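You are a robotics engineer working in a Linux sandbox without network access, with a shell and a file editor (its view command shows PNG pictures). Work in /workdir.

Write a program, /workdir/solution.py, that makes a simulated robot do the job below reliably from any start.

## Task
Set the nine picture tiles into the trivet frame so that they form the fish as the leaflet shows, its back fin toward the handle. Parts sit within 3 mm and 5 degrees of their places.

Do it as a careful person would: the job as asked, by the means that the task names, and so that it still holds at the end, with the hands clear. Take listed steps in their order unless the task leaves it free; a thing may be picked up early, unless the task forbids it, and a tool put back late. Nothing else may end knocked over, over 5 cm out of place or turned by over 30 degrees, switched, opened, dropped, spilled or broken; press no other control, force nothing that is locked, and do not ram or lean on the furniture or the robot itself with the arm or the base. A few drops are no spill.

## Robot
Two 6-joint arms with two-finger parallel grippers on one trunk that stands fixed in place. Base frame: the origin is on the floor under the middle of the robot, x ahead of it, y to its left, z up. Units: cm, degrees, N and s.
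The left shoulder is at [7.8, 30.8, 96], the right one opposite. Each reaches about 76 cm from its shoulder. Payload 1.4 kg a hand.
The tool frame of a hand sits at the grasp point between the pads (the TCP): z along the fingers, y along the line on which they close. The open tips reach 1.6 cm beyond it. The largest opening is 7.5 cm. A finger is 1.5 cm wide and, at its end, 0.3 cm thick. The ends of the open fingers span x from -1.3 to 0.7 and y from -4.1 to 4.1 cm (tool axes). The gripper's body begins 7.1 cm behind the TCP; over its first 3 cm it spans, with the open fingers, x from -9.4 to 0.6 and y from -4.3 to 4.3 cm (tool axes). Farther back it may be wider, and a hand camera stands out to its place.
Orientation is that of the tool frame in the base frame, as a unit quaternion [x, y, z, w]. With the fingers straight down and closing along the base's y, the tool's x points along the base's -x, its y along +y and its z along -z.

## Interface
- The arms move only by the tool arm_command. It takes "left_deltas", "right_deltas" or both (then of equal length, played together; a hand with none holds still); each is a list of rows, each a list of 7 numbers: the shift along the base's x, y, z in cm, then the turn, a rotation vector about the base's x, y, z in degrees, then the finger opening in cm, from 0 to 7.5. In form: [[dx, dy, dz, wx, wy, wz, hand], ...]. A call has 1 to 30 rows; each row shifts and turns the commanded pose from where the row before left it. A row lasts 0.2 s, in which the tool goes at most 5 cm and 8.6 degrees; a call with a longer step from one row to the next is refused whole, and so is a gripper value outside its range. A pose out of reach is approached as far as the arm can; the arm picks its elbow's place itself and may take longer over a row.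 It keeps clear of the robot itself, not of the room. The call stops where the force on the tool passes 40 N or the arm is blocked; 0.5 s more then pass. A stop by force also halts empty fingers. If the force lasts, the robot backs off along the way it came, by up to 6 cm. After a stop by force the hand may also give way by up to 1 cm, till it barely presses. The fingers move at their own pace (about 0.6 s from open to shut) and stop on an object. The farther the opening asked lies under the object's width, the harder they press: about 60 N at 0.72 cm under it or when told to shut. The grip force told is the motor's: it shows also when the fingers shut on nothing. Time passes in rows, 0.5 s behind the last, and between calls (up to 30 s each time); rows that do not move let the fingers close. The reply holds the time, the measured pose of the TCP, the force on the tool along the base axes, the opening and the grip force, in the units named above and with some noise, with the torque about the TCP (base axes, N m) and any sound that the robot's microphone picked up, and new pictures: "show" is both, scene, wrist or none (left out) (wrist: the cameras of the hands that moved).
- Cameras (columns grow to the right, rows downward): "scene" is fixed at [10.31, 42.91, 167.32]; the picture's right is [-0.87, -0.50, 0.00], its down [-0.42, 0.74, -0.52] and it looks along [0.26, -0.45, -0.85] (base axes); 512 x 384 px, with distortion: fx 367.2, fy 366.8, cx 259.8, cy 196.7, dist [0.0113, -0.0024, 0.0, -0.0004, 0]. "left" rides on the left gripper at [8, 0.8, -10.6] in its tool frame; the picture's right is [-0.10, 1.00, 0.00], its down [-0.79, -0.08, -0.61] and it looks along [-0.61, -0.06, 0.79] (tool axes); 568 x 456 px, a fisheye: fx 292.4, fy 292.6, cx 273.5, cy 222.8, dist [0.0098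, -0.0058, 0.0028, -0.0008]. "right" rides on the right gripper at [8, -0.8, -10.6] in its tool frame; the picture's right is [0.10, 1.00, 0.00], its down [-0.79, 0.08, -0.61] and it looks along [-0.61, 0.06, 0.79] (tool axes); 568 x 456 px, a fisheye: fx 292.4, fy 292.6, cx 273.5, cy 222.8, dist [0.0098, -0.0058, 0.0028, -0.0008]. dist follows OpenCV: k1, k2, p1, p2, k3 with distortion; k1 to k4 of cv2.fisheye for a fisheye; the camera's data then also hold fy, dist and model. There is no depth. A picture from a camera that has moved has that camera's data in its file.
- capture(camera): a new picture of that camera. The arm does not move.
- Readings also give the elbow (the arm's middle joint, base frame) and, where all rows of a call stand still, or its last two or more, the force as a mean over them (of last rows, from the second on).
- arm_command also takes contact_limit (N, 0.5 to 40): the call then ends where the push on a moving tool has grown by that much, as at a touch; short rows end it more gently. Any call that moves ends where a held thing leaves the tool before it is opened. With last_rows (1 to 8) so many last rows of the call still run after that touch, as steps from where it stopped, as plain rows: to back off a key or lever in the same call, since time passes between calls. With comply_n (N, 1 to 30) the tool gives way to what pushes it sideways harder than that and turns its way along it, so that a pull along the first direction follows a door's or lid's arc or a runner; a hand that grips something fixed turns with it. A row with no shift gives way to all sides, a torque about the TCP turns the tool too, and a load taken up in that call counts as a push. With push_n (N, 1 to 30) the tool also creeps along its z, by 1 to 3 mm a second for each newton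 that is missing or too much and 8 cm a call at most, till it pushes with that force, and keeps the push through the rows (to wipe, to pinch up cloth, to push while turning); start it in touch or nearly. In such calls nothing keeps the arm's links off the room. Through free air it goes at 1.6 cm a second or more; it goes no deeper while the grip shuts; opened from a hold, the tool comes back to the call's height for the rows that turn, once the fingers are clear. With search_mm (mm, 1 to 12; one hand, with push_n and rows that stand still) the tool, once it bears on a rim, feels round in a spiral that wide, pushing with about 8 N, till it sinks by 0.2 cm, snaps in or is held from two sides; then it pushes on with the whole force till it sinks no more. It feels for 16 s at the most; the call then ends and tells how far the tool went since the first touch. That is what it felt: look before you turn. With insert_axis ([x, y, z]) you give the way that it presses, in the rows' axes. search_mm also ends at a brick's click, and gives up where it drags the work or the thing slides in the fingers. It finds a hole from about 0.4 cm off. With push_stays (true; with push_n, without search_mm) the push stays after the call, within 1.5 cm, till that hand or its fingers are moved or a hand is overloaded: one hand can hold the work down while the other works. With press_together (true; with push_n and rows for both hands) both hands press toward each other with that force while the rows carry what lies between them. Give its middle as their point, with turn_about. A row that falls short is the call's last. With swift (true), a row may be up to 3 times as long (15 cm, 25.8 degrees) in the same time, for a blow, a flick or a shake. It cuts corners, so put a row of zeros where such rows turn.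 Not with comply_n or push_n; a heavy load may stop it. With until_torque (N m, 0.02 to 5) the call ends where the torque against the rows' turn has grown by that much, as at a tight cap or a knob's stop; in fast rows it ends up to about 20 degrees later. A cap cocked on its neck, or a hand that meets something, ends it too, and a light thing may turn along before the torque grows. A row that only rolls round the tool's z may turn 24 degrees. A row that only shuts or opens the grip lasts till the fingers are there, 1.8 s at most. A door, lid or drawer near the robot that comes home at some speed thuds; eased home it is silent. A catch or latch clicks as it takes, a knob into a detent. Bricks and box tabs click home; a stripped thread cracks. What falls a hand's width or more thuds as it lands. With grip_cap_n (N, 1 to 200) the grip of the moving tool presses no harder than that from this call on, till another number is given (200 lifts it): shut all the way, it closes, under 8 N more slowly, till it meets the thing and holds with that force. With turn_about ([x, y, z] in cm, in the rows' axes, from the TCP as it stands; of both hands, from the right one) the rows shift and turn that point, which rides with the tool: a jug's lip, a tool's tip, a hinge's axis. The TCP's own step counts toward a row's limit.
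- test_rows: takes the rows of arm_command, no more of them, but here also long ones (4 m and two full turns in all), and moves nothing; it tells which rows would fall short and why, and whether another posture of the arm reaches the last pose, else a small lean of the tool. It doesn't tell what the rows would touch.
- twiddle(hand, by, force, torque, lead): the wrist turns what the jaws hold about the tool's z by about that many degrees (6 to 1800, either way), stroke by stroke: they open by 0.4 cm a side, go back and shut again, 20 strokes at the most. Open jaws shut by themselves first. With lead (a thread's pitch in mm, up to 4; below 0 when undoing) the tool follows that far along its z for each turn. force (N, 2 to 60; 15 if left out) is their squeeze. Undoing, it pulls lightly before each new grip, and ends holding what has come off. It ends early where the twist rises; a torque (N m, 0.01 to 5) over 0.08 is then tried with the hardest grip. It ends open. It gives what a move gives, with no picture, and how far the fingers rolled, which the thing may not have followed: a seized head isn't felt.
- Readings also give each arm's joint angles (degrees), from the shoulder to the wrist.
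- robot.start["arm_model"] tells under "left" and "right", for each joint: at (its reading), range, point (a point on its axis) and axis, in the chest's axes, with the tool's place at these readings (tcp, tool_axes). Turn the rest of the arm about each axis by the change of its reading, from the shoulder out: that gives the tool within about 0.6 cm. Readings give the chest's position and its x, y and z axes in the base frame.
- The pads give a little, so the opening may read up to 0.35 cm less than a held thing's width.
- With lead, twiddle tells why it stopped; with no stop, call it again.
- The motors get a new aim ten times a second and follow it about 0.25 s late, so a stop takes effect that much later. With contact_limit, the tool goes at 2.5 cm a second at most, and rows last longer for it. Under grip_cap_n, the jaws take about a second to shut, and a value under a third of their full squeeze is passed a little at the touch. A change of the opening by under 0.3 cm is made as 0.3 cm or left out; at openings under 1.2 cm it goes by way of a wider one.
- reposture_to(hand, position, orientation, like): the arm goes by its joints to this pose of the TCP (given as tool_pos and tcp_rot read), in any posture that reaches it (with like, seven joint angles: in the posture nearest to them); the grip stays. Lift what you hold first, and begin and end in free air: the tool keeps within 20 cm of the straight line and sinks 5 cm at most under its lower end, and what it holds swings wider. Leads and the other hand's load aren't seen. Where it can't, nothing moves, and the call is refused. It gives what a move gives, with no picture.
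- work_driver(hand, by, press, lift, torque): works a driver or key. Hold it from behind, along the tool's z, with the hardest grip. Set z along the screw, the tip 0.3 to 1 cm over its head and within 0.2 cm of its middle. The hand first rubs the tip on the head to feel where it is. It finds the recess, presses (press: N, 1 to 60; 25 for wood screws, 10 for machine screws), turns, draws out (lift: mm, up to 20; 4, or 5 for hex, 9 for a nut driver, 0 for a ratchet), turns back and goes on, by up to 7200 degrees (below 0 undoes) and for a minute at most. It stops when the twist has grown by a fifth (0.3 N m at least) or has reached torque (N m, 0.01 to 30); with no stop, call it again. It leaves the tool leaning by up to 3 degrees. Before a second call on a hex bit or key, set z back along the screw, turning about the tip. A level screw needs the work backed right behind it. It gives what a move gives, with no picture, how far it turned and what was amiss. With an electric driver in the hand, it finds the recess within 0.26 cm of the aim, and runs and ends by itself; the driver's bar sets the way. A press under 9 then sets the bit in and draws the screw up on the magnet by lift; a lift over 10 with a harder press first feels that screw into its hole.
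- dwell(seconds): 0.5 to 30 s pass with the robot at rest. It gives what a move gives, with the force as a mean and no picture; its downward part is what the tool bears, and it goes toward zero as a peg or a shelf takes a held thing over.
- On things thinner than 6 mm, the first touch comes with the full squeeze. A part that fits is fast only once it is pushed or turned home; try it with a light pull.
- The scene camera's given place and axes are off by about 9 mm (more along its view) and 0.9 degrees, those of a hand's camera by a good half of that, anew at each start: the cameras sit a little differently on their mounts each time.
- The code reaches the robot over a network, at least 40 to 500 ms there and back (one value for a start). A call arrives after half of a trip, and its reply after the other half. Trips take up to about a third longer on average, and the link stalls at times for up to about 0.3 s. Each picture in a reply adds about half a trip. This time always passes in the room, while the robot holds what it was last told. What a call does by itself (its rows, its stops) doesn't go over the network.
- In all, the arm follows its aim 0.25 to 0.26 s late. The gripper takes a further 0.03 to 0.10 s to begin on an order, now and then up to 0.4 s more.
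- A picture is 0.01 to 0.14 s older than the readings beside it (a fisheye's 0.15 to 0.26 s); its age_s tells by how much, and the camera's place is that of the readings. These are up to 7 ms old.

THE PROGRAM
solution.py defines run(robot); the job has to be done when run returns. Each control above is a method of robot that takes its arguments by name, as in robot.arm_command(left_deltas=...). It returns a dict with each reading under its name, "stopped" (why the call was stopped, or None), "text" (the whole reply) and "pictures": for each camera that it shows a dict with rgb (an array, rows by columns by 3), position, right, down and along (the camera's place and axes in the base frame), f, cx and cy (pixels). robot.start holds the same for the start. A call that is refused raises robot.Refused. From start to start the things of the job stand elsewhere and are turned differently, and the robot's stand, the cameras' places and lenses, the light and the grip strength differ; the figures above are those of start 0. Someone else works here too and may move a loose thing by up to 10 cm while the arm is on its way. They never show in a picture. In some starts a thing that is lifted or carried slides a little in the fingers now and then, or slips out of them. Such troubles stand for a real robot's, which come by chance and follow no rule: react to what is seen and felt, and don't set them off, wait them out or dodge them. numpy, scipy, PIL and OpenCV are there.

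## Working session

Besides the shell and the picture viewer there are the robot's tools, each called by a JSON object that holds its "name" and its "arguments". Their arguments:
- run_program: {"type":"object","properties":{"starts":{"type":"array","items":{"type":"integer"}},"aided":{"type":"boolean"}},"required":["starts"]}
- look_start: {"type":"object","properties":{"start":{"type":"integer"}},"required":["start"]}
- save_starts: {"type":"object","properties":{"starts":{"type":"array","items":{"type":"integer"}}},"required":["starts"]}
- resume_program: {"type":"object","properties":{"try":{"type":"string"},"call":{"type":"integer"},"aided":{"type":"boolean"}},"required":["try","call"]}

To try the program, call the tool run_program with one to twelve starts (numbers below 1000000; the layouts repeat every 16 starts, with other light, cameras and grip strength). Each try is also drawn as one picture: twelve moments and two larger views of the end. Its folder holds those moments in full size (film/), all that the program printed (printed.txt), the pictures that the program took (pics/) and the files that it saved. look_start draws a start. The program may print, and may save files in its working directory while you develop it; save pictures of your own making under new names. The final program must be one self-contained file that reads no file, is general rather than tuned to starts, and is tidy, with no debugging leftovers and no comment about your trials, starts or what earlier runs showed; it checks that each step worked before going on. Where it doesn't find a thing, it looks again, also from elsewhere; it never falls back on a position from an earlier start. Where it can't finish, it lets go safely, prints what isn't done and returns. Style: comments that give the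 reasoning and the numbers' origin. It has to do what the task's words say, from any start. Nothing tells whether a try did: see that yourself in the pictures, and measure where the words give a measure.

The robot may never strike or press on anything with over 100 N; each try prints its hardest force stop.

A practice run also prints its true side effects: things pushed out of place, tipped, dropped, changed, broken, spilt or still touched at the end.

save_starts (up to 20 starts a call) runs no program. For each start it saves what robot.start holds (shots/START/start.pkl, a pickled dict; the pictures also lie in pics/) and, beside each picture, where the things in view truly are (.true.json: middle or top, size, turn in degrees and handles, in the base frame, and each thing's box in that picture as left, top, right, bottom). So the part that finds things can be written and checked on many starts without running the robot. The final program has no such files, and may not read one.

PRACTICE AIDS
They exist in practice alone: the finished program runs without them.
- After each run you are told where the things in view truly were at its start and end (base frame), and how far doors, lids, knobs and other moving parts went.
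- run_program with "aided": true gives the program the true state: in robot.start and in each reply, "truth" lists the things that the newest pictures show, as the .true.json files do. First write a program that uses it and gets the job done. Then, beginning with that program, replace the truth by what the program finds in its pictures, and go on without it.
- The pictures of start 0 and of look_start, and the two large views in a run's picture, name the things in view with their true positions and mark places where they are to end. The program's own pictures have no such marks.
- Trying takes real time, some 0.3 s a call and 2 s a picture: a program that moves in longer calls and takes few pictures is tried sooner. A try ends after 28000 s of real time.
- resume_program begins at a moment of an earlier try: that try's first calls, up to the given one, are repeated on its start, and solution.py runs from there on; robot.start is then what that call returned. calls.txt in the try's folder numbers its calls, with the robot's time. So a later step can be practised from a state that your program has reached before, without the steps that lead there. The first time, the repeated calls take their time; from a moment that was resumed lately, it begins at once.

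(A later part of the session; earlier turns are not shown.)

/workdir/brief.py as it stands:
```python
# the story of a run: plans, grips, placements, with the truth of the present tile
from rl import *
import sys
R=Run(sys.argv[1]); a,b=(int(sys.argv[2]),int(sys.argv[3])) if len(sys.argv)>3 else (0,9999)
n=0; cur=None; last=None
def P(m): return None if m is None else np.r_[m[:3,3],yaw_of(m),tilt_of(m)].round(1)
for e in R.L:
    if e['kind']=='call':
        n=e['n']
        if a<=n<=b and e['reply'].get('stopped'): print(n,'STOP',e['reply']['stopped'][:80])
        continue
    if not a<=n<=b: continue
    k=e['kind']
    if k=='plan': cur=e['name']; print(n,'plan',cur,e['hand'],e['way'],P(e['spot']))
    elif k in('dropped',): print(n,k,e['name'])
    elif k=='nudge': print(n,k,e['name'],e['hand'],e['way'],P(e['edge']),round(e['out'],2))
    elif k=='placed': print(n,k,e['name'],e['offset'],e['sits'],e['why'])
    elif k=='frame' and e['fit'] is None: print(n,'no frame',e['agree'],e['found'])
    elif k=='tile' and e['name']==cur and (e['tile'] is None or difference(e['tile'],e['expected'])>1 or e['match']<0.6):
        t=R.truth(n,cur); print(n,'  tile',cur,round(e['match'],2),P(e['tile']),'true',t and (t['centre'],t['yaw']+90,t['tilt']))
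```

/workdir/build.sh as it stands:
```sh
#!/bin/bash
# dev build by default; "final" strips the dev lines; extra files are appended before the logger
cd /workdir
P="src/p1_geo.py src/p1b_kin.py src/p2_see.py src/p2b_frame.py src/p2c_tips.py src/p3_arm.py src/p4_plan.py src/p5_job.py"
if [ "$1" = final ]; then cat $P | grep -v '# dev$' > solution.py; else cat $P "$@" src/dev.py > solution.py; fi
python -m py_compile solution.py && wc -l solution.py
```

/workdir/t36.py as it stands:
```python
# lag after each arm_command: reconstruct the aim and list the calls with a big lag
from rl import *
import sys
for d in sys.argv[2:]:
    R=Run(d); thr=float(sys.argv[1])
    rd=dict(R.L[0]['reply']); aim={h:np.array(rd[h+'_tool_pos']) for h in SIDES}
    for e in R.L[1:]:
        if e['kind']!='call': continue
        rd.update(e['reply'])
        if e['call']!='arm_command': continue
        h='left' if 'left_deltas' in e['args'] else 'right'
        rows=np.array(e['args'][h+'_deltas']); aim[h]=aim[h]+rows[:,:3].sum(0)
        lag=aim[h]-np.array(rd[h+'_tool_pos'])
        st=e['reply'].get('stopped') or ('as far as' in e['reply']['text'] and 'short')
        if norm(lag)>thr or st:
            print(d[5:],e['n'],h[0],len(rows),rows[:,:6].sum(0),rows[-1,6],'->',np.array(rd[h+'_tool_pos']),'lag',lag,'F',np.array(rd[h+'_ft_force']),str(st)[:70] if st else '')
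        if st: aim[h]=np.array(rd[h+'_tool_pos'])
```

{"name": "run_program", "arguments": {"starts": [19,22], "aided": true}}

```text
start 19: the program ran to its end; ended at 674 s after 562 calls; force stops 0; side effects: none; picture: runs/025_start19/film.png
truly, at the start (base frame, cm): teal picture tile middle [49.1, -27.2, 75.7], turned -137.0 degrees; yellow picture tile middle [66.0, 21.4, 75.7], turned 89.0 degrees; blue picture tile middle [41.2, 12.3, 75.7], turned -163.0 degrees; pink picture tile middle [48.7, -37.7, 75.7], turned 93.0 degrees; orange picture tile middle [44.0, 34.7, 75.7], turned -46.0 degrees; green picture tile middle [57.7, -31.4, 75.7], turned -16.0 degrees; purple picture tile middle [35.2, -22.1, 75.7], turned 138.0 degrees; red picture tile middle [35.7, 27.0, 75.7], turned -98.0 degrees; grey picture tile middle [31.5, -8.3, 75.7], turned 87.0 degrees; mould yoke middle [41.5, 52.0, 77.3], turned 0.0 degrees; mould yoke middle [48.0, 52.0, 77.3], turned 0.0 degrees; clamp bar middle [34.0, 70.0, 75.8], turned -90.0 degrees; plaster mould half middle [57.1, 52.0, 80.2], turned 90.0 degrees
truly, at the end (base frame, cm): teal picture tile middle [51.2, 2.2, 76.7], turned -90.0 degrees; yellow picture tile middle [51.2, -3.0, 76.7], turned -90.0 degrees; blue picture tile middle [51.2, -8.2, 76.7], turned -90.0 degrees; pink picture tile middle [46.0, 2.2, 76.7], turned -90.0 degrees; orange picture tile middle [46.1, -3.0, 76.7], turned -90.0 degrees; green picture tile middle [46.0, -8.3, 76.7], turned -90.0 degrees; purple picture tile middle [40.9, 2.2, 76.7], turned -90.0 degrees; red picture tile middle [40.8, -3.0, 76.7], turned -90.0 degrees; grey picture tile middle [40.9, -8.3, 76.7], turned -90.0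 degrees; mould yoke middle [41.5, 52.0, 77.3], turned 0.0 degrees; mould yoke middle [48.0, 52.0, 77.3], turned 0.0 degrees; clamp bar middle [34.0, 70.0, 75.8], turned -90.0 degrees; plaster mould half middle [57.1, 52.0, 80.2], turned 90.0 degrees
truly, parts that move: spares box back clip turns from 0 (shut) to 120 (open) degrees: 0 at the start, 0 to 0 on the way, 0 at the end
Setting the teal tile: the frame is not where it was.
Setting the yellow tile: the right hand was stopped: stopped in row 8 (right hand): the held thing left the tool; the commanded pose is now the measured one.
Setting the blue tile: the right hand was stopped: stopped in row 2 (right hand): the held thing left the tool; the commanded pose is now the measured one.
Setting the pink tile: the right hand was stopped: stopped in row 6 (right hand): the held thing left the tool; the commanded pose is now the measured one.
Setting the pink tile: the frame is not where it was.
Setting the green tile: the frame is not where it was.
Setting the red tile: the frame is not where it was.
Setting the grey tile: the right hand was stopped: stopped in row 2 (right hand): the held thing left the tool; the commanded pose is now the measured one.
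All nine tiles are seated.

start 22: the program ran to its end; ended at 636 s after 522 calls; force stops 0; side effects: none; picture: runs/025_start22/film.png
truly, at the start (base frame, cm): teal picture tile middle [39.9, -24.2, 75.7], turned -74.0 degrees; yellow picture tile middle [59.4, 24.7, 75.7], turned 61.0 degrees; blue picture tile middle [50.3, 25.6, 75.7], turned -171.0 degrees; pink picture tile middle [40.0, -14.6, 75.7], turned 58.0 degrees; orange picture tile middle [44.0, 17.9, 75.7], turned 29.0 degrees; green picture tile middle [61.0, -21.7, 75.7], turned 33.0 degrees; purple picture tile middle [32.2, -14.1, 75.7], turned -13.0 degrees; red picture tile middle [43.2, 32.3, 75.7], turned 81.0 degrees; grey picture tile middle [38.3, -33.6, 75.7], turned -101.0 degrees; mould yoke middle [41.5, 57.0, 77.3], turned 0.0 degrees; mould yoke middle [48.0, 57.0, 77.3], turned 0.0 degrees; trivet frame middle [47.8, 2.0, 75.8], turned -90.0 degrees; plaster mould half middle [57.1, 57.0, 80.2], turned 90.0 degrees; clamp bar middle [34.0, 75.0, 75.8], turned -90.0 degrees
truly, at the end (base frame, cm): teal picture tile middle [51.2, 7.2, 76.7], turned -90.0 degrees; yellow picture tile middle [51.2, 2.0, 76.7], turned -90.0 degrees; blue picture tile middle [51.2, -3.2, 76.7], turned -90.0 degrees; pink picture tile middle [45.9, 7.2, 76.7], turned -90.0 degrees; orange picture tile middle [45.9, 2.1, 76.7], turned -90.0 degrees; green picture tile middle [46.0, -3.1, 76.7], turned -90.0 degrees; purple picture tile middle [40.8, 7.2, 76.7], turned -90.0 degrees; red picture tile middle [40.8, 2.0, 76.7], turned -90.0 degrees; grey picture tile middle [40.8, -3.1, 76.7], turned -90.0 degrees; plaster mould half middle [57.1, 57.0, 80.2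], turned 90.0 degrees
truly, parts that move: spares box back clip turns from 0 (shut) to 120 (open) degrees: 0 at the start, 0 to 0 on the way, 0 at the end
Setting the teal tile: the frame is not where it was.
Setting the yellow tile: the frame is not where it was.
Setting the pink tile: the frame is not where it was.
Setting the red tile: the frame is not where it was.
All nine tiles are seated.
```

```bash
cd /workdir && export OMP_NUM_THREADS=1 OPENBLAS_NUM_THREADS=1; python t36.py 1.3 runs/025_start19 runs/025_start22 | cut -c1-200; python brief.py runs/025_start19 | cut -c1-160; python brief.py runs/025_start22 | cut -c1-160
```

```text
025_start19 99 l 2 [-0.01  0.    4.27 -0.   -0.   -0.  ] 4.1 -> [65.51 20.82 81.28] lag [0.42 0.04 1.23] F [-6.6  1.8 -1.8] 
025_start19 122 r 8 [  9.01  -7.65   0.02   1.42  -1.96 -62.57] 4.1 -> [42.69  4.3  82.56] lag [ 0.59 -0.63 -0.16] F [ 0.  -0.1  0.2] stopped in row 8 (right hand): the held thing left the tool; the c
025_start19 174 r 2 [ 0.03  0.03  3.77  0.   -0.   -0.  ] 4.1 -> [40.98 12.39 80.28] lag [0.37 0.14 1.1 ] F [-0.7  0.1 -1.3] stopped in row 2 (right hand): the held thing left the tool; the comma
025_start19 240 r 24 [ -8.87  42.92  -0.13  -0.56   3.58 189.26] 4.1 -> [ 46.38 -27.79  82.12] lag [-6.8  33.14 -0.06] F [-2.4 -1.2  0.3] stopped in row 6 (right hand): the held thing left the tool; t
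025_start19 514 r 2 [ 0.04  0.02  4.44  0.   -0.    0.  ] 4.1 -> [ 33.69 -17.2   81.24] lag [0.06 0.16 0.42] F [-1.9 -0.6 -1.1] stopped in row 2 (right hand): the held thing left the tool; the comma
025_start22 355 r 9 [-0.14  0.02 -4.87  0.97  0.01 -0.1 ] 4.1 -> [39.76 -5.99 79.07] lag [-0.1   0.09 -1.33] F [ 0.1 -0.3  7.3] 
22 plan teal right (0, 25, 0.0) None
84 placed teal [ 0.04  0.02 -0.04 -0.34  0.03 -0.24] True [-0.02  0.03 16.78]
84 plan yellow left (180, 30, 0.0) [32.9 11.6 76.5 75.   0. ]
105 plan yellow right (0, 20, 0.0) None
109   tile yellow 0.9 [33.6 12.  77.4 74.2  0.9] true ([34.2, 10.8, 75.7], 73.0, 0)
122 STOP stopped in row 8 (right hand): the held thing left the tool; the commanded pose 
127   tile yellow 0.96 [39.7  6.1 78.5 24.6  0.9] true ([40.6, 5.2, 77.4], 22.0, 0)
127 plan yellow right (0, 20, 0.0) None
161 placed yellow [-0.03  0.04 -0.    0.46 -0.4   0.29] True [ 0.04  0.06 16.45]
161 plan blue right (90, 25, 0.0) None
164   tile blue 0.9 [ 41.   13.5  77.2 -72.4   1.1] true ([41.2, 12.3, 75.7], -73.0, 0)
174 STOP stopped in row 2 (right hand): the held thing left the tool; the commanded pose 
180   tile blue 0.98 [ 39.5  12.5  76.1 -73.3   6.4] true ([40.8, 11.6, 75.7], -74.0, 0)
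180 plan blue right (90, 20, 0.0) None
184   tile blue 0.89 [ 40.4  12.8  77.2 -73.8   1.3] true ([40.8, 11.6, 75.7], -74.0, 0)
223 placed blue [-0.02 -0.22  0.17  0.07  0.67 -0.12] True [ 0.2   0.12 17.18]
223 plan pink right (90, 20, 0.0) None
240 STOP stopped in row 6 (right hand): the held thing left the tool; the commanded pose 
244   tile pink 0.88 [  47.1  -30.4   76.7 -127.     1.3] true ([47.1, -31.1, 75.7], 232.0, 0)
244 plan pink right (90, 10, 0.0) None
283 placed pink [-0.03  0.09 -0.   -1.26 -0.58 -0.53] True [ 0.07  0.12 16.69]
283 plan orange left (0, 15, 0.0) None
320 placed orange [ 0.05 -0.05 -0.03 -0.19 -0.1  -0.12] True [-0.02  0.06 16.48]
320 plan green right (270, 20, 0.0) [ 54.9 -30.4  76.5 165.    0. ]
339 plan green right (90, 0, 0.0) None
358 plan green right (90, 20, 0.0) None
376 no frame 28 56
379 no frame 25 72
411 placed green [ 0.07 -0.36  0.19  0.17 -0.39 -0.64] True [ 0.21  0.22 16.98]
411 plan purple right (90, 10, 0.0) None
441 placed purple [ 0.08  0.07 -0.1   0.85 -0.46 -0.25] True [-0.04  0.11 16.83]
441 plan red left (270, 5, 0.0) None
480 placed red [ 0.02 -0.05 -0.08  0.25 -0.82 -0.37] True [-0.04  0.06 16.79]
480 plan grey right (270, 0, 0.0) [ 32.9 -16.4  76.5  15.    0. ]
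501 plan grey right (0, 0, 0.0) None
514 STOP stopped in row 2 (right hand): the held thing left the tool; the commanded pose 
518   tile grey 0.67 [ 33.5 -16.4  76.6  18.6   5.5] true ([33.6, -17.4, 75.7], 17.0, 0)
518 plan grey right (90, 0, 0.0) None
558 placed grey [ 0.11 -0.09  0.13 -2.45  0.36  0.16] True [ 0.24  0.14 17.43]
561 placed teal [ 0.11  0.11 -0.11 -0.21  0.1  -0.09] True [-0.1   0.05 33.72]
561 placed yellow [-0.07 -0.01  0.05  0.11 -0.45  0.37] True [ 0.07  0.06 31.29]
561 placed blue [-0.14  0.07  0.13 -1.18  0.22 -0.8 ] True [ 0.19  0.15 29.58]
561 placed pink [-0.04  0.09 -0.03 -0.29 -0.46 -0.61] True [-0.    0.09 30.92]
561 placed orange [-0.01 -0.04  0.04 -0.28 -0.17 -0.26] True [ 0.06  0.03 28.24]
561 placed green [ 0.12  0.06 -0.15 -0.24 -0.44 -0.36] True [-0.12  0.03 26.34]
561 placed purple [ 0.09  0.15 -0.13 -0.28 -0.55 -0.16] True [-0.09  0.07 28.81]
561 placed red [ 0.    0.09 -0.1  -0.76 -0.65 -0.84] True [-0.04  0.08 25.94]
561 placed grey [ 0.06  0.05 -0.1  -0.67 -1.72 -0.65] True [-0.    0.05 23.86]
22 plan teal right (90, 20, 0.0) [ 33.6  15.9  76.5 -30.    0. ]
41 plan teal left (0, 15, 0.0) None
62 plan teal left (0, 30, 0.0) None
93 placed teal [-0.1  -0.04  0.04 -0.61  0.17  0.14] True [ 0.08  0.09 16.28]
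93 plan yellow left (270, 25, 0.0) None
151 placed yellow [ 0.01  0.17  0.05 -0.29 -0.    0.12] True [ 0.06  0.14 16.24]
151 plan blue left (0, 25, 0.0) None
211 placed blue [-0.15  0.11  0.12 -0.16 -1.55 -0.39] True [ 0.19  0.16 16.36]
211 plan pink right (270, 25, 0.0) [ 33.6  17.9  76.5 150.    0. ]
231 plan pink left (270, 0, 0.0) None
271 placed pink [-0.07  0.18  0.09  0.81  0.73 -0.46] True [ 0.16  0.14 17.43]
271 plan orange left (270, 10, 0.0) None
299 placed orange [-0.06  0.16  0.11  0.43  0.28 -0.17] True [ 0.14  0.09 16.78]
299 plan green right (270, 25, 0.0) [ 53.6 -22.1  76.5 180.    0. ]
319 plan green right (90, 10, 0.0) None
338 plan green right (270, 5, 0.0) [ 39.6  -6.1  76.5 120.    0. ]
358 plan green left (90, 0, 0.0) None
363   tile green 0.93 [ 39.6  -6.   78.6 120.6   1.9] true ([39.5, -6.4, 77.4], 120.0, 0)
363 plan green right (0, 10, 0.0) None
402 placed green [ 0.01  0.1   0.03 -0.41  0.78 -0.31] True [ 0.08  0.12 15.82]
402 plan purple left (270, 15, 0.0) None
444 placed purple [ 0.03  0.14  0.   -0.07  0.7  -0.23] True [ 0.03  0.16 16.9 ]
444 plan red left (270, 0, 0.0) None
484 placed red [ 0.08 -0.05  0.    0.16 -0.42 -0.47] True [ 0.03  0.1  16.88]
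484 plan grey right (0, 0, 0.0) None
516 placed grey [-0.11  0.09  0.04  0.04  0.17 -0.19] True [ 0.05  0.11 15.91]
521 placed teal [-0.14  0.03  0.1   0.05 -0.04  0.34] True [ 0.11  0.06 28.84]
521 placed yellow [-0.54  0.41  0.51  0.47  0.61 -0.02] True [ 0.56  0.13 30.72]
521 placed blue [ 0.12 -0.03 -0.16 -1.43 -0.37 -0.95] True [-0.09  0.2  33.29]
521 placed pink [-0.11  0.07 -0.02  0.02 -0.64  0.2 ] True [ 0.01  0.14 25.55]
521 placed orange [-0.23  0.2   0.16  0.21  0.03  0.19] True [ 0.17  0.13 27.65]
521 placed green [-0.12  0.32  0.18  1.17  0.99  1.18] True [ 0.27  0.27 30.5 ]
521 placed purple [-0.06  0.04 -0.09  0.23 -0.56  0.13] True [-0.06  0.1  23.02]
521 placed red [ 0.01  0.01 -0.01  0.07  0.18 -0.22] True [-0.    0.03 25.33]
521 placed grey [-0.13  0.2   0.1   0.41  0.33 -0.18] True [ 0.13  0.11 28.44]
```

```bash
cd /workdir && ./build.sh && cp -r src v/src_026
```

```text
1660 solution.py
```

{"name": "run_program", "arguments": {"starts": [32,33,34,35,36,37,38,39], "aided": true}}

```text
start 32: the program ran to its end; ended at 681 s after 467 calls; force stops 0; side effects: none; picture: runs/026_start32/film.png
truly, at the start (base frame, cm): teal picture tile middle [56.1, -22.5, 75.7], turned -172.0 degrees; yellow picture tile middle [54.9, 6.4, 75.7], turned -72.0 degrees; blue picture tile middle [68.8, 10.1, 75.7], turned -88.0 degrees; pink picture tile middle [41.9, -28.4, 75.7], turned 59.0 degrees; orange picture tile middle [53.8, 17.8, 75.7], turned 157.0 degrees; green picture tile middle [54.8, -41.8, 75.7], turned -77.0 degrees; purple picture tile middle [32.4, -20.7, 75.7], turned 77.0 degrees; red picture tile middle [51.0, 30.2, 75.7], turned -61.0 degrees; grey picture tile middle [45.3, -37.8, 75.7], turned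 55.0 degrees; mould yoke middle [41.5, 47.0, 77.3], turned 0.0 degrees; mould yoke middle [48.0, 47.0, 77.3], turned 0.0 degrees; clamp bar middle [34.0, 65.0, 75.8], turned -90.0 degrees; plaster mould half middle [57.1, 47.0, 80.2], turned 90.0 degrees; trivet frame middle [47.8, -8.0, 75.8], turned -90.0 degrees
truly, at the end (base frame, cm): teal picture tile middle [51.2, -2.8, 76.7], turned -90.0 degrees; yellow picture tile middle [51.2, -8.0, 76.7], turned -90.0 degrees; blue picture tile middle [51.2, -13.2, 76.7], turned -90.0 degrees; pink picture tile middle [46.0, -2.8, 76.7], turned -90.0 degrees; orange picture tile middle [46.0, -8.0, 76.7], turned -91.0 degrees; green picture tile middle [46.0, -13.2, 76.7], turned -90.0 degrees; purple picture tile middle [40.9, -2.8, 76.7], turned -90.0 degrees; red picture tile middle [40.8, -8.0, 76.7], turned -90.0 degrees; grey picture tile middle [40.8, -13.2, 76.7], turned -90.0 degrees; mould yoke middle [41.5, 47.0, 77.3], turned 0.0 degrees; clamp bar middle [34.0, 65.0, 75.8], turned -90.0 degrees; mould yoke middle [48.0, 47.0, 77.3], turned 0.0 degrees; plaster mould half middle [57.1, 47.0, 80.2], turned 90.0 degrees
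truly, parts that move: spares box back clip turns from 0 (shut) to 120 (open) degrees: 0 at the start, 0 to 0 on the way, 0 at the end
All nine tiles are seated.

start 33: the program ran to its end; ended at 513 s after 439 calls; force stops 0; side effects: none; picture: runs/026_start33/film.png
truly, at the start (base frame, cm): teal picture tile middle [39.3, -37.0, 75.7], turned 119.0 degrees; yellow picture tile middle [50.4, 12.3, 75.7], turned -48.0 degrees; blue picture tile middle [47.7, 21.2, 75.7], turned -1.0 degrees; pink picture tile middle [51.8, -17.2, 75.7], turned 75.0 degrees; orange picture tile middle [35.1, 20.4, 75.7], turned 173.0 degrees; green picture tile middle [49.6, -29.6, 75.7], turned -78.0 degrees; purple picture tile middle [43.3, -18.0, 75.7], turned -15.0 degrees; red picture tile middle [33.1, 10.7, 75.7], turned 81.0 degrees; grey picture tile middle [34.3, -28.4, 75.7], turned -124.0 degrees; trivet frame middle [42.8, -3.0, 75.8], turned -90.0 degrees; leaflet middle [70.1, -11.5, 88.3], turned -98.0 degrees
truly, at the end (base frame, cm): teal picture tile middle [46.3, 2.2, 76.7], turned -90.0 degrees; yellow picture tile middle [46.3, -3.0, 76.7], turned -90.0 degrees; blue picture tile middle [46.2, -8.2, 76.7], turned -90.0 degrees; pink picture tile middle [41.0, 2.2, 76.7], turned -90.0 degrees; orange picture tile middle [41.0, -3.0, 76.7], turned -90.0 degrees; green picture tile middle [41.0, -8.2, 76.7], turned -90.0 degrees; purple picture tile middle [35.8, 2.2, 76.7], turned -90.0 degrees; red picture tile middle [35.8, -3.0, 76.7], turned -90.0 degrees; grey picture tile middle [35.8, -8.2, 76.7], turned -90.0 degrees; mould yoke middle [36.5, 52.0, 77.3], turned 0.0 degrees; mould yoke middle [43.0, 52.0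, 77.3], turned 0.0 degrees; clamp bar middle [29.0, 70.0, 75.8], turned -90.0 degrees; plaster mould half middle [52.1, 52.0, 80.2], turned 90.0 degrees
truly, parts that move: spares box back clip turns from 0 (shut) to 120 (open) degrees: 0 at the start, 0 to 0 on the way, 0 at the end
Setting the teal tile: the right hand was stopped: stopped in row 2 (right hand): the held thing left the tool; the commanded pose is now the measured one.
Setting the red tile: the left hand was stopped: stopped in row 14 (left hand): the held thing left the tool; the commanded pose is now the measured one.
All nine tiles are seated.

start 34: the program ran to its end; ended at 729 s after 479 calls; force stops 0; side effects: none; picture: runs/026_start34/film.png
truly, at the start (base frame, cm): teal picture tile middle [36.4, -32.8, 75.7], turned -48.0 degrees; yellow picture tile middle [65.5, 15.7, 75.7], turned -31.0 degrees; blue picture tile middle [51.2, 10.5, 75.7], turned -151.0 degrees; pink picture tile middle [44.9, -23.4, 75.7], turned 65.0 degrees; orange picture tile middle [40.5, 15.9, 75.7], turned 45.0 degrees; green picture tile middle [56.6, -23.0, 75.7], turned 79.0 degrees; purple picture tile middle [32.1, -7.3, 75.7], turned 159.0 degrees; red picture tile middle [56.2, 31.1, 75.7], turned 50.0 degrees; grey picture tile middle [53.6, -37.9, 75.7], turned -87.0 degrees; mould yoke middle [41.5, 47.0, 77.3], turned 0.0 degrees; mould yoke middle [48.0, 47.0, 77.3], turned 0.0 degrees; plaster mould half middle [57.1, 47.0, 80.2], turned 90.0 degrees; clamp bar middle [34.0, 65.0, 75.8], turned -90.0 degrees; trivet frame middle [47.8, -8.0, 75.8], turned -90.0 degrees
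truly, at the end (base frame, cm): teal picture tile middle [51.2, -2.7, 76.7], turned -90.0 degrees; yellow picture tile middle [51.2, -8.1, 76.7], turned -90.0 degrees; blue picture tile middle [51.2, -13.2, 76.7], turned -89.0 degrees; pink picture tile middle [46.0, -2.8, 76.7], turned -90.0 degrees; orange picture tile middle [46.0, -8.1, 76.7], turned -90.0 degrees; green picture tile middle [46.0, -13.2, 76.7], turned -90.0 degrees; purple picture tile middle [40.8, -2.8, 76.7], turned -90.0 degrees; red picture tile middle [40.8, -7.9, 76.7], turned -90.0 degrees; grey picture tile middle [40.8, -13.2, 76.7], turned -91.0 degrees; mould yoke middle [41.5, 47.0, 77.3], turned 0.0 degrees; clamp bar middle [34.0, 65.0, 75.8], turned -90.0 degrees; mould yoke middle [48.0, 47.0, 77.3], turned 0.0 degrees; plaster mould half middle [57.1, 47.0, 80.2], turned 90.0 degrees
truly, parts that move: spares box back clip turns from 0 (shut) to 120 (open) degrees: 0 at the start, 0 to 0 on the way, 0 at the end
All nine tiles are seated.

start 35: the program ran to its end; ended at 457 s after 393 calls; force stops 0; side effects: none; picture: runs/026_start35/film.png
truly, at the start (base frame, cm): teal picture tile middle [49.1, -27.2, 75.7], turned -137.0 degrees; yellow picture tile middle [66.0, 21.4, 75.7], turned 89.0 degrees; blue picture tile middle [41.2, 12.4, 75.7], turned -163.0 degrees; pink picture tile middle [48.7, -37.7, 75.7], turned 93.0 degrees; orange picture tile middle [44.0, 34.7, 75.7], turned -46.0 degrees; green picture tile middle [57.8, -31.4, 75.7], turned -16.0 degrees; purple picture tile middle [35.2, -22.1, 75.7], turned 138.0 degrees; red picture tile middle [35.7, 27.1, 75.7], turned -98.0 degrees; grey picture tile middle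 [31.5, -8.3, 75.7], turned 87.0 degrees; trivet frame middle [47.8, -3.0, 75.8], turned -90.0 degrees; mould yoke middle [41.5, 52.0, 77.3], turned 0.0 degrees; leaflet middle [73.5, -12.5, 88.3], turned -92.0 degrees
truly, at the end (base frame, cm): teal picture tile middle [51.2, 2.2, 76.7], turned -90.0 degrees; yellow picture tile middle [51.2, -3.0, 76.7], turned -90.0 degrees; blue picture tile middle [51.2, -8.2, 76.7], turned -90.0 degrees; pink picture tile middle [46.1, 2.2, 76.7], turned -90.0 degrees; orange picture tile middle [46.0, -3.0, 76.7], turned -90.0 degrees; green picture tile middle [46.0, -8.2, 76.7], turned -90.0 degrees; purple picture tile middle [40.9, 2.2, 76.7], turned -90.0 degrees; red picture tile middle [40.9, -2.9, 76.7], turned -90.0 degrees; grey picture tile middle [40.8, -8.1, 76.7], turned -90.0 degrees; mould yoke middle [41.5, 52.0, 77.3], turned 0.0 degrees; mould yoke middle [48.0, 52.0, 77.3], turned 0.0 degrees; clamp bar middle [34.0, 70.0, 75.8], turned -90.0 degrees; plaster mould half middle [57.1, 52.0, 80.2], turned 90.0 degrees
truly, parts that move: spares box back clip turns from 0 (shut) to 120 (open) degrees: 0 at the start, 0 to 0 on the way, 0 at the end
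All nine tiles are seated.

start 36: the program ran to its end; ended at 464 s after 384 calls; force stops 0; side effects: none; picture: runs/026_start36/film.png
truly, at the start (base frame, cm): teal picture tile middle [51.1, -17.2, 75.7], turned 0.0 degrees; yellow picture tile middle [47.8, 31.3, 75.7], turned -24.0 degrees; blue picture tile middle [21.8, 27.2, 75.7], turned -44.0 degrees; pink picture tile middle [34.2, -17.0, 75.7], turned -106.0 degrees; orange picture tile middle [36.9, 27.7, 75.7], turned -170.0 degrees; green picture tile middle [46.3, -6.1, 75.7], turned 82.0 degrees; purple picture tile middle [23.5, -10.2, 75.7], turned -98.0 degrees; red picture tile middle [43.3, 39.5, 75.7], turned -161.0 degrees; grey picture tile middle [31.6, -2.8, 75.7], turned -9.0 degrees; trivet frame middle [37.8, 12.0, 75.8], turned -90.0 degrees; leaflet middle [63.6, 12.3, 88.3], turned -87.0 degrees; spares box back clip middle [66.9, 47.0, 83.6], turned to 0.0 degrees (shut 0.0, open 120.0)
truly, at the end (base frame, cm): teal picture tile middle [41.2, 17.2, 76.7], turned -90.0 degrees; yellow picture tile middle [41.2, 12.0, 76.7], turned -90.0 degrees; blue picture tile middle [41.2, 6.8, 76.7], turned -90.0 degrees; pink picture tile middle [36.0, 17.2, 76.7], turned -90.0 degrees; orange picture tile middle [36.0, 12.0, 76.7], turned -90.0 degrees; green picture tile middle [36.0, 6.9, 76.7], turned -90.0 degrees; purple picture tile middle [30.8, 17.2, 76.7], turned -90.0 degrees; red picture tile middle [30.7, 12.1, 76.7], turned -90.0 degrees; grey picture tile middle [30.8, 6.9, 76.7], turned -90.0 degrees; mould yoke middle [31.5, 67.0, 77.3], turned 0.0 degrees; mould yoke middle [38.0, 67.0, 77.3], turned 0.0 degrees; plaster mould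 half middle [47.1, 67.0, 80.2], turned 90.0 degrees; trivet frame middle [37.8, 12.0, 75.8], turned -90.0 degrees
truly, parts that move: spares box back clip turns from 0 (shut) to 120 (open) degrees: 0 at the start, 0 to 0 on the way, 0 at the end
All nine tiles are seated.

start 37: the program ran to its end; ended at 567 s after 456 calls; force stops 0; side effects: none; picture: runs/026_start37/film.png
truly, at the start (base frame, cm): teal picture tile middle [59.1, -26.3, 75.7], turned -43.0 degrees; yellow picture tile middle [56.1, 25.7, 75.7], turned -36.0 degrees; blue picture tile middle [44.4, 34.9, 75.7], turned -32.0 degrees; pink picture tile middle [38.8, -14.6, 75.7], turned 150.0 degrees; orange picture tile middle [31.1, 9.0, 75.7], turned -83.0 degrees; green picture tile middle [58.3, -18.0, 75.7], turned 112.0 degrees; purple picture tile middle [32.6, -4.3, 75.7], turned -88.0 degrees; red picture tile middle [48.0, 21.5, 75.7], turned 90.0 degrees; grey picture tile middle [44.5, -32.8, 75.7], turned -103.0 degrees; trivet frame middle [47.8, 2.0, 75.8], turned -90.0 degrees
truly, at the end (base frame, cm): teal picture tile middle [51.2, 7.2, 76.7], turned -90.0 degrees; yellow picture tile middle [51.2, 2.0, 76.7], turned -90.0 degrees; blue picture tile middle [51.2, -3.2, 76.7], turned -91.0 degrees; pink picture tile middle [46.0, 7.2, 76.7], turned -89.0 degrees; orange picture tile middle [46.1, 2.1, 76.7], turned -90.0 degrees; green picture tile middle [46.1, -3.2, 76.7], turned -90.0 degrees; purple picture tile middle [40.8, 7.2, 76.7], turned -90.0 degrees; red picture tile middle [40.9, 2.1, 76.7], turned -90.0 degrees; grey picture tile middle [40.8, -3.2, 76.7], turned -90.0 degrees; mould yoke middle [41.5, 57.0, 77.3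], turned 0.0 degrees; mould yoke middle [48.0, 57.0, 77.3], turned 0.0 degrees; clamp bar middle [34.0, 75.0, 75.8], turned -90.0 degrees; plaster mould half middle [57.1, 57.0, 80.2], turned 90.0 degrees
truly, parts that move: spares box back clip turns from 0 (shut) to 120 (open) degrees: 0 at the start, 0 to 0 on the way, 0 at the end
All nine tiles are seated.

start 38: the program ran to its end; ended at 631 s after 398 calls; force stops 0; side effects: none; picture: runs/026_start38/film.png
truly, at the start (base frame, cm): teal picture tile middle [39.9, -24.2, 75.7], turned -74.0 degrees; yellow picture tile middle [59.4, 24.7, 75.7], turned 61.0 degrees; blue picture tile middle [50.3, 25.6, 75.7], turned -171.0 degrees; pink picture tile middle [40.0, -14.6, 75.7], turned 58.0 degrees; orange picture tile middle [44.0, 17.9, 75.7], turned 29.0 degrees; green picture tile middle [61.0, -21.7, 75.7], turned 33.0 degrees; purple picture tile middle [32.2, -14.1, 75.7], turned -13.0 degrees; red picture tile middle [43.2, 32.3, 75.7], turned 81.0 degrees; grey picture tile middle [38.3, -33.6, 75.7], turned -101.0 degrees; trivet frame middle [47.8, 2.0, 75.8], turned -90.0 degrees
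truly, at the end (base frame, cm): teal picture tile middle [51.3, 7.3, 76.7], turned -90.0 degrees; yellow picture tile middle [51.2, 2.1, 76.7], turned -90.0 degrees; blue picture tile middle [51.2, -3.1, 76.7], turned -90.0 degrees; pink picture tile middle [46.0, 7.3, 76.7], turned -90.0 degrees; orange picture tile middle [46.0, 2.1, 76.7], turned -90.0 degrees; green picture tile middle [46.0, -3.1, 76.7], turned -90.0 degrees; purple picture tile middle [40.9, 7.3, 76.7], turned -91.0 degrees; red picture tile middle [40.8, 2.2, 76.7], turned -90.0 degrees; grey picture tile middle [40.8, -3.1, 76.7], turned -90.0 degrees; mould yoke middle [41.5, 57.0, 77.3], turned 0.0 degrees; mould yoke middle [48.0, 57.0, 77.3], turned 0.0 degrees; plaster mould half middle [57.1, 57.0, 80.2], turned 90.0 degrees
truly, parts that move: spares box back clip turns from 0 (shut) to 120 (open) degrees: 0 at the start, 0 to 0 on the way, 0 at the end
All nine tiles are seated.

start 39: the program ran to its end; ended at 474 s after 414 calls; force stops 0; side effects: none; picture: runs/026_start39/film.png
truly, at the start (base frame, cm): teal picture tile middle [44.1, -41.4, 75.7], turned 89.0 degrees; yellow picture tile middle [56.9, 8.4, 75.7], turned -117.0 degrees; blue picture tile middle [43.0, 29.2, 75.7], turned -1.0 degrees; pink picture tile middle [32.7, -13.9, 75.7], turned -71.0 degrees; orange picture tile middle [35.9, 14.5, 75.7], turned 87.0 degrees; green picture tile middle [54.7, -28.8, 75.7], turned 68.0 degrees; purple picture tile middle [36.4, 7.0, 75.7], turned 150.0 degrees; red picture tile middle [45.9, 13.1, 75.7], turned -134.0 degrees; grey picture tile middle [42.7, -26.9, 75.7], turned 104.0 degrees; trivet frame middle [47.8, -8.0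, 75.8], turned -90.0 degrees; mould yoke middle [41.5, 47.0, 77.3], turned 0.0 degrees; mould yoke middle [48.0, 47.0, 77.3], turned 0.0 degrees
truly, at the end (base frame, cm): teal picture tile middle [51.2, -2.7, 76.7], turned -90.0 degrees; yellow picture tile middle [51.2, -8.0, 76.7], turned -89.0 degrees; blue picture tile middle [51.2, -13.2, 76.7], turned -90.0 degrees; pink picture tile middle [46.0, -2.8, 76.7], turned -90.0 degrees; orange picture tile middle [46.0, -8.0, 76.7], turned -90.0 degrees; green picture tile middle [46.1, -13.2, 76.7], turned -90.0 degrees; purple picture tile middle [40.8, -2.8, 76.7], turned -90.0 degrees; red picture tile middle [40.7, -8.0, 76.7], turned -90.0 degrees; grey picture tile middle [40.8, -13.1, 76.7], turned -90.0 degrees; mould yoke middle [41.5, 47.0, 77.3], turned 0.0 degrees; clamp bar middle [34.0, 65.0, 75.8], turned -90.0 degrees; mould yoke middle [48.0, 47.0, 77.3], turned 0.0 degrees; plaster mould half middle [57.1, 47.0, 80.2], turned 90.0 degrees
truly, parts that move: spares box back clip turns from 0 (shut) to 120 (open) degrees: 0 at the start, 0 to 0 on the way, 0 at the end
All nine tiles are seated.
```

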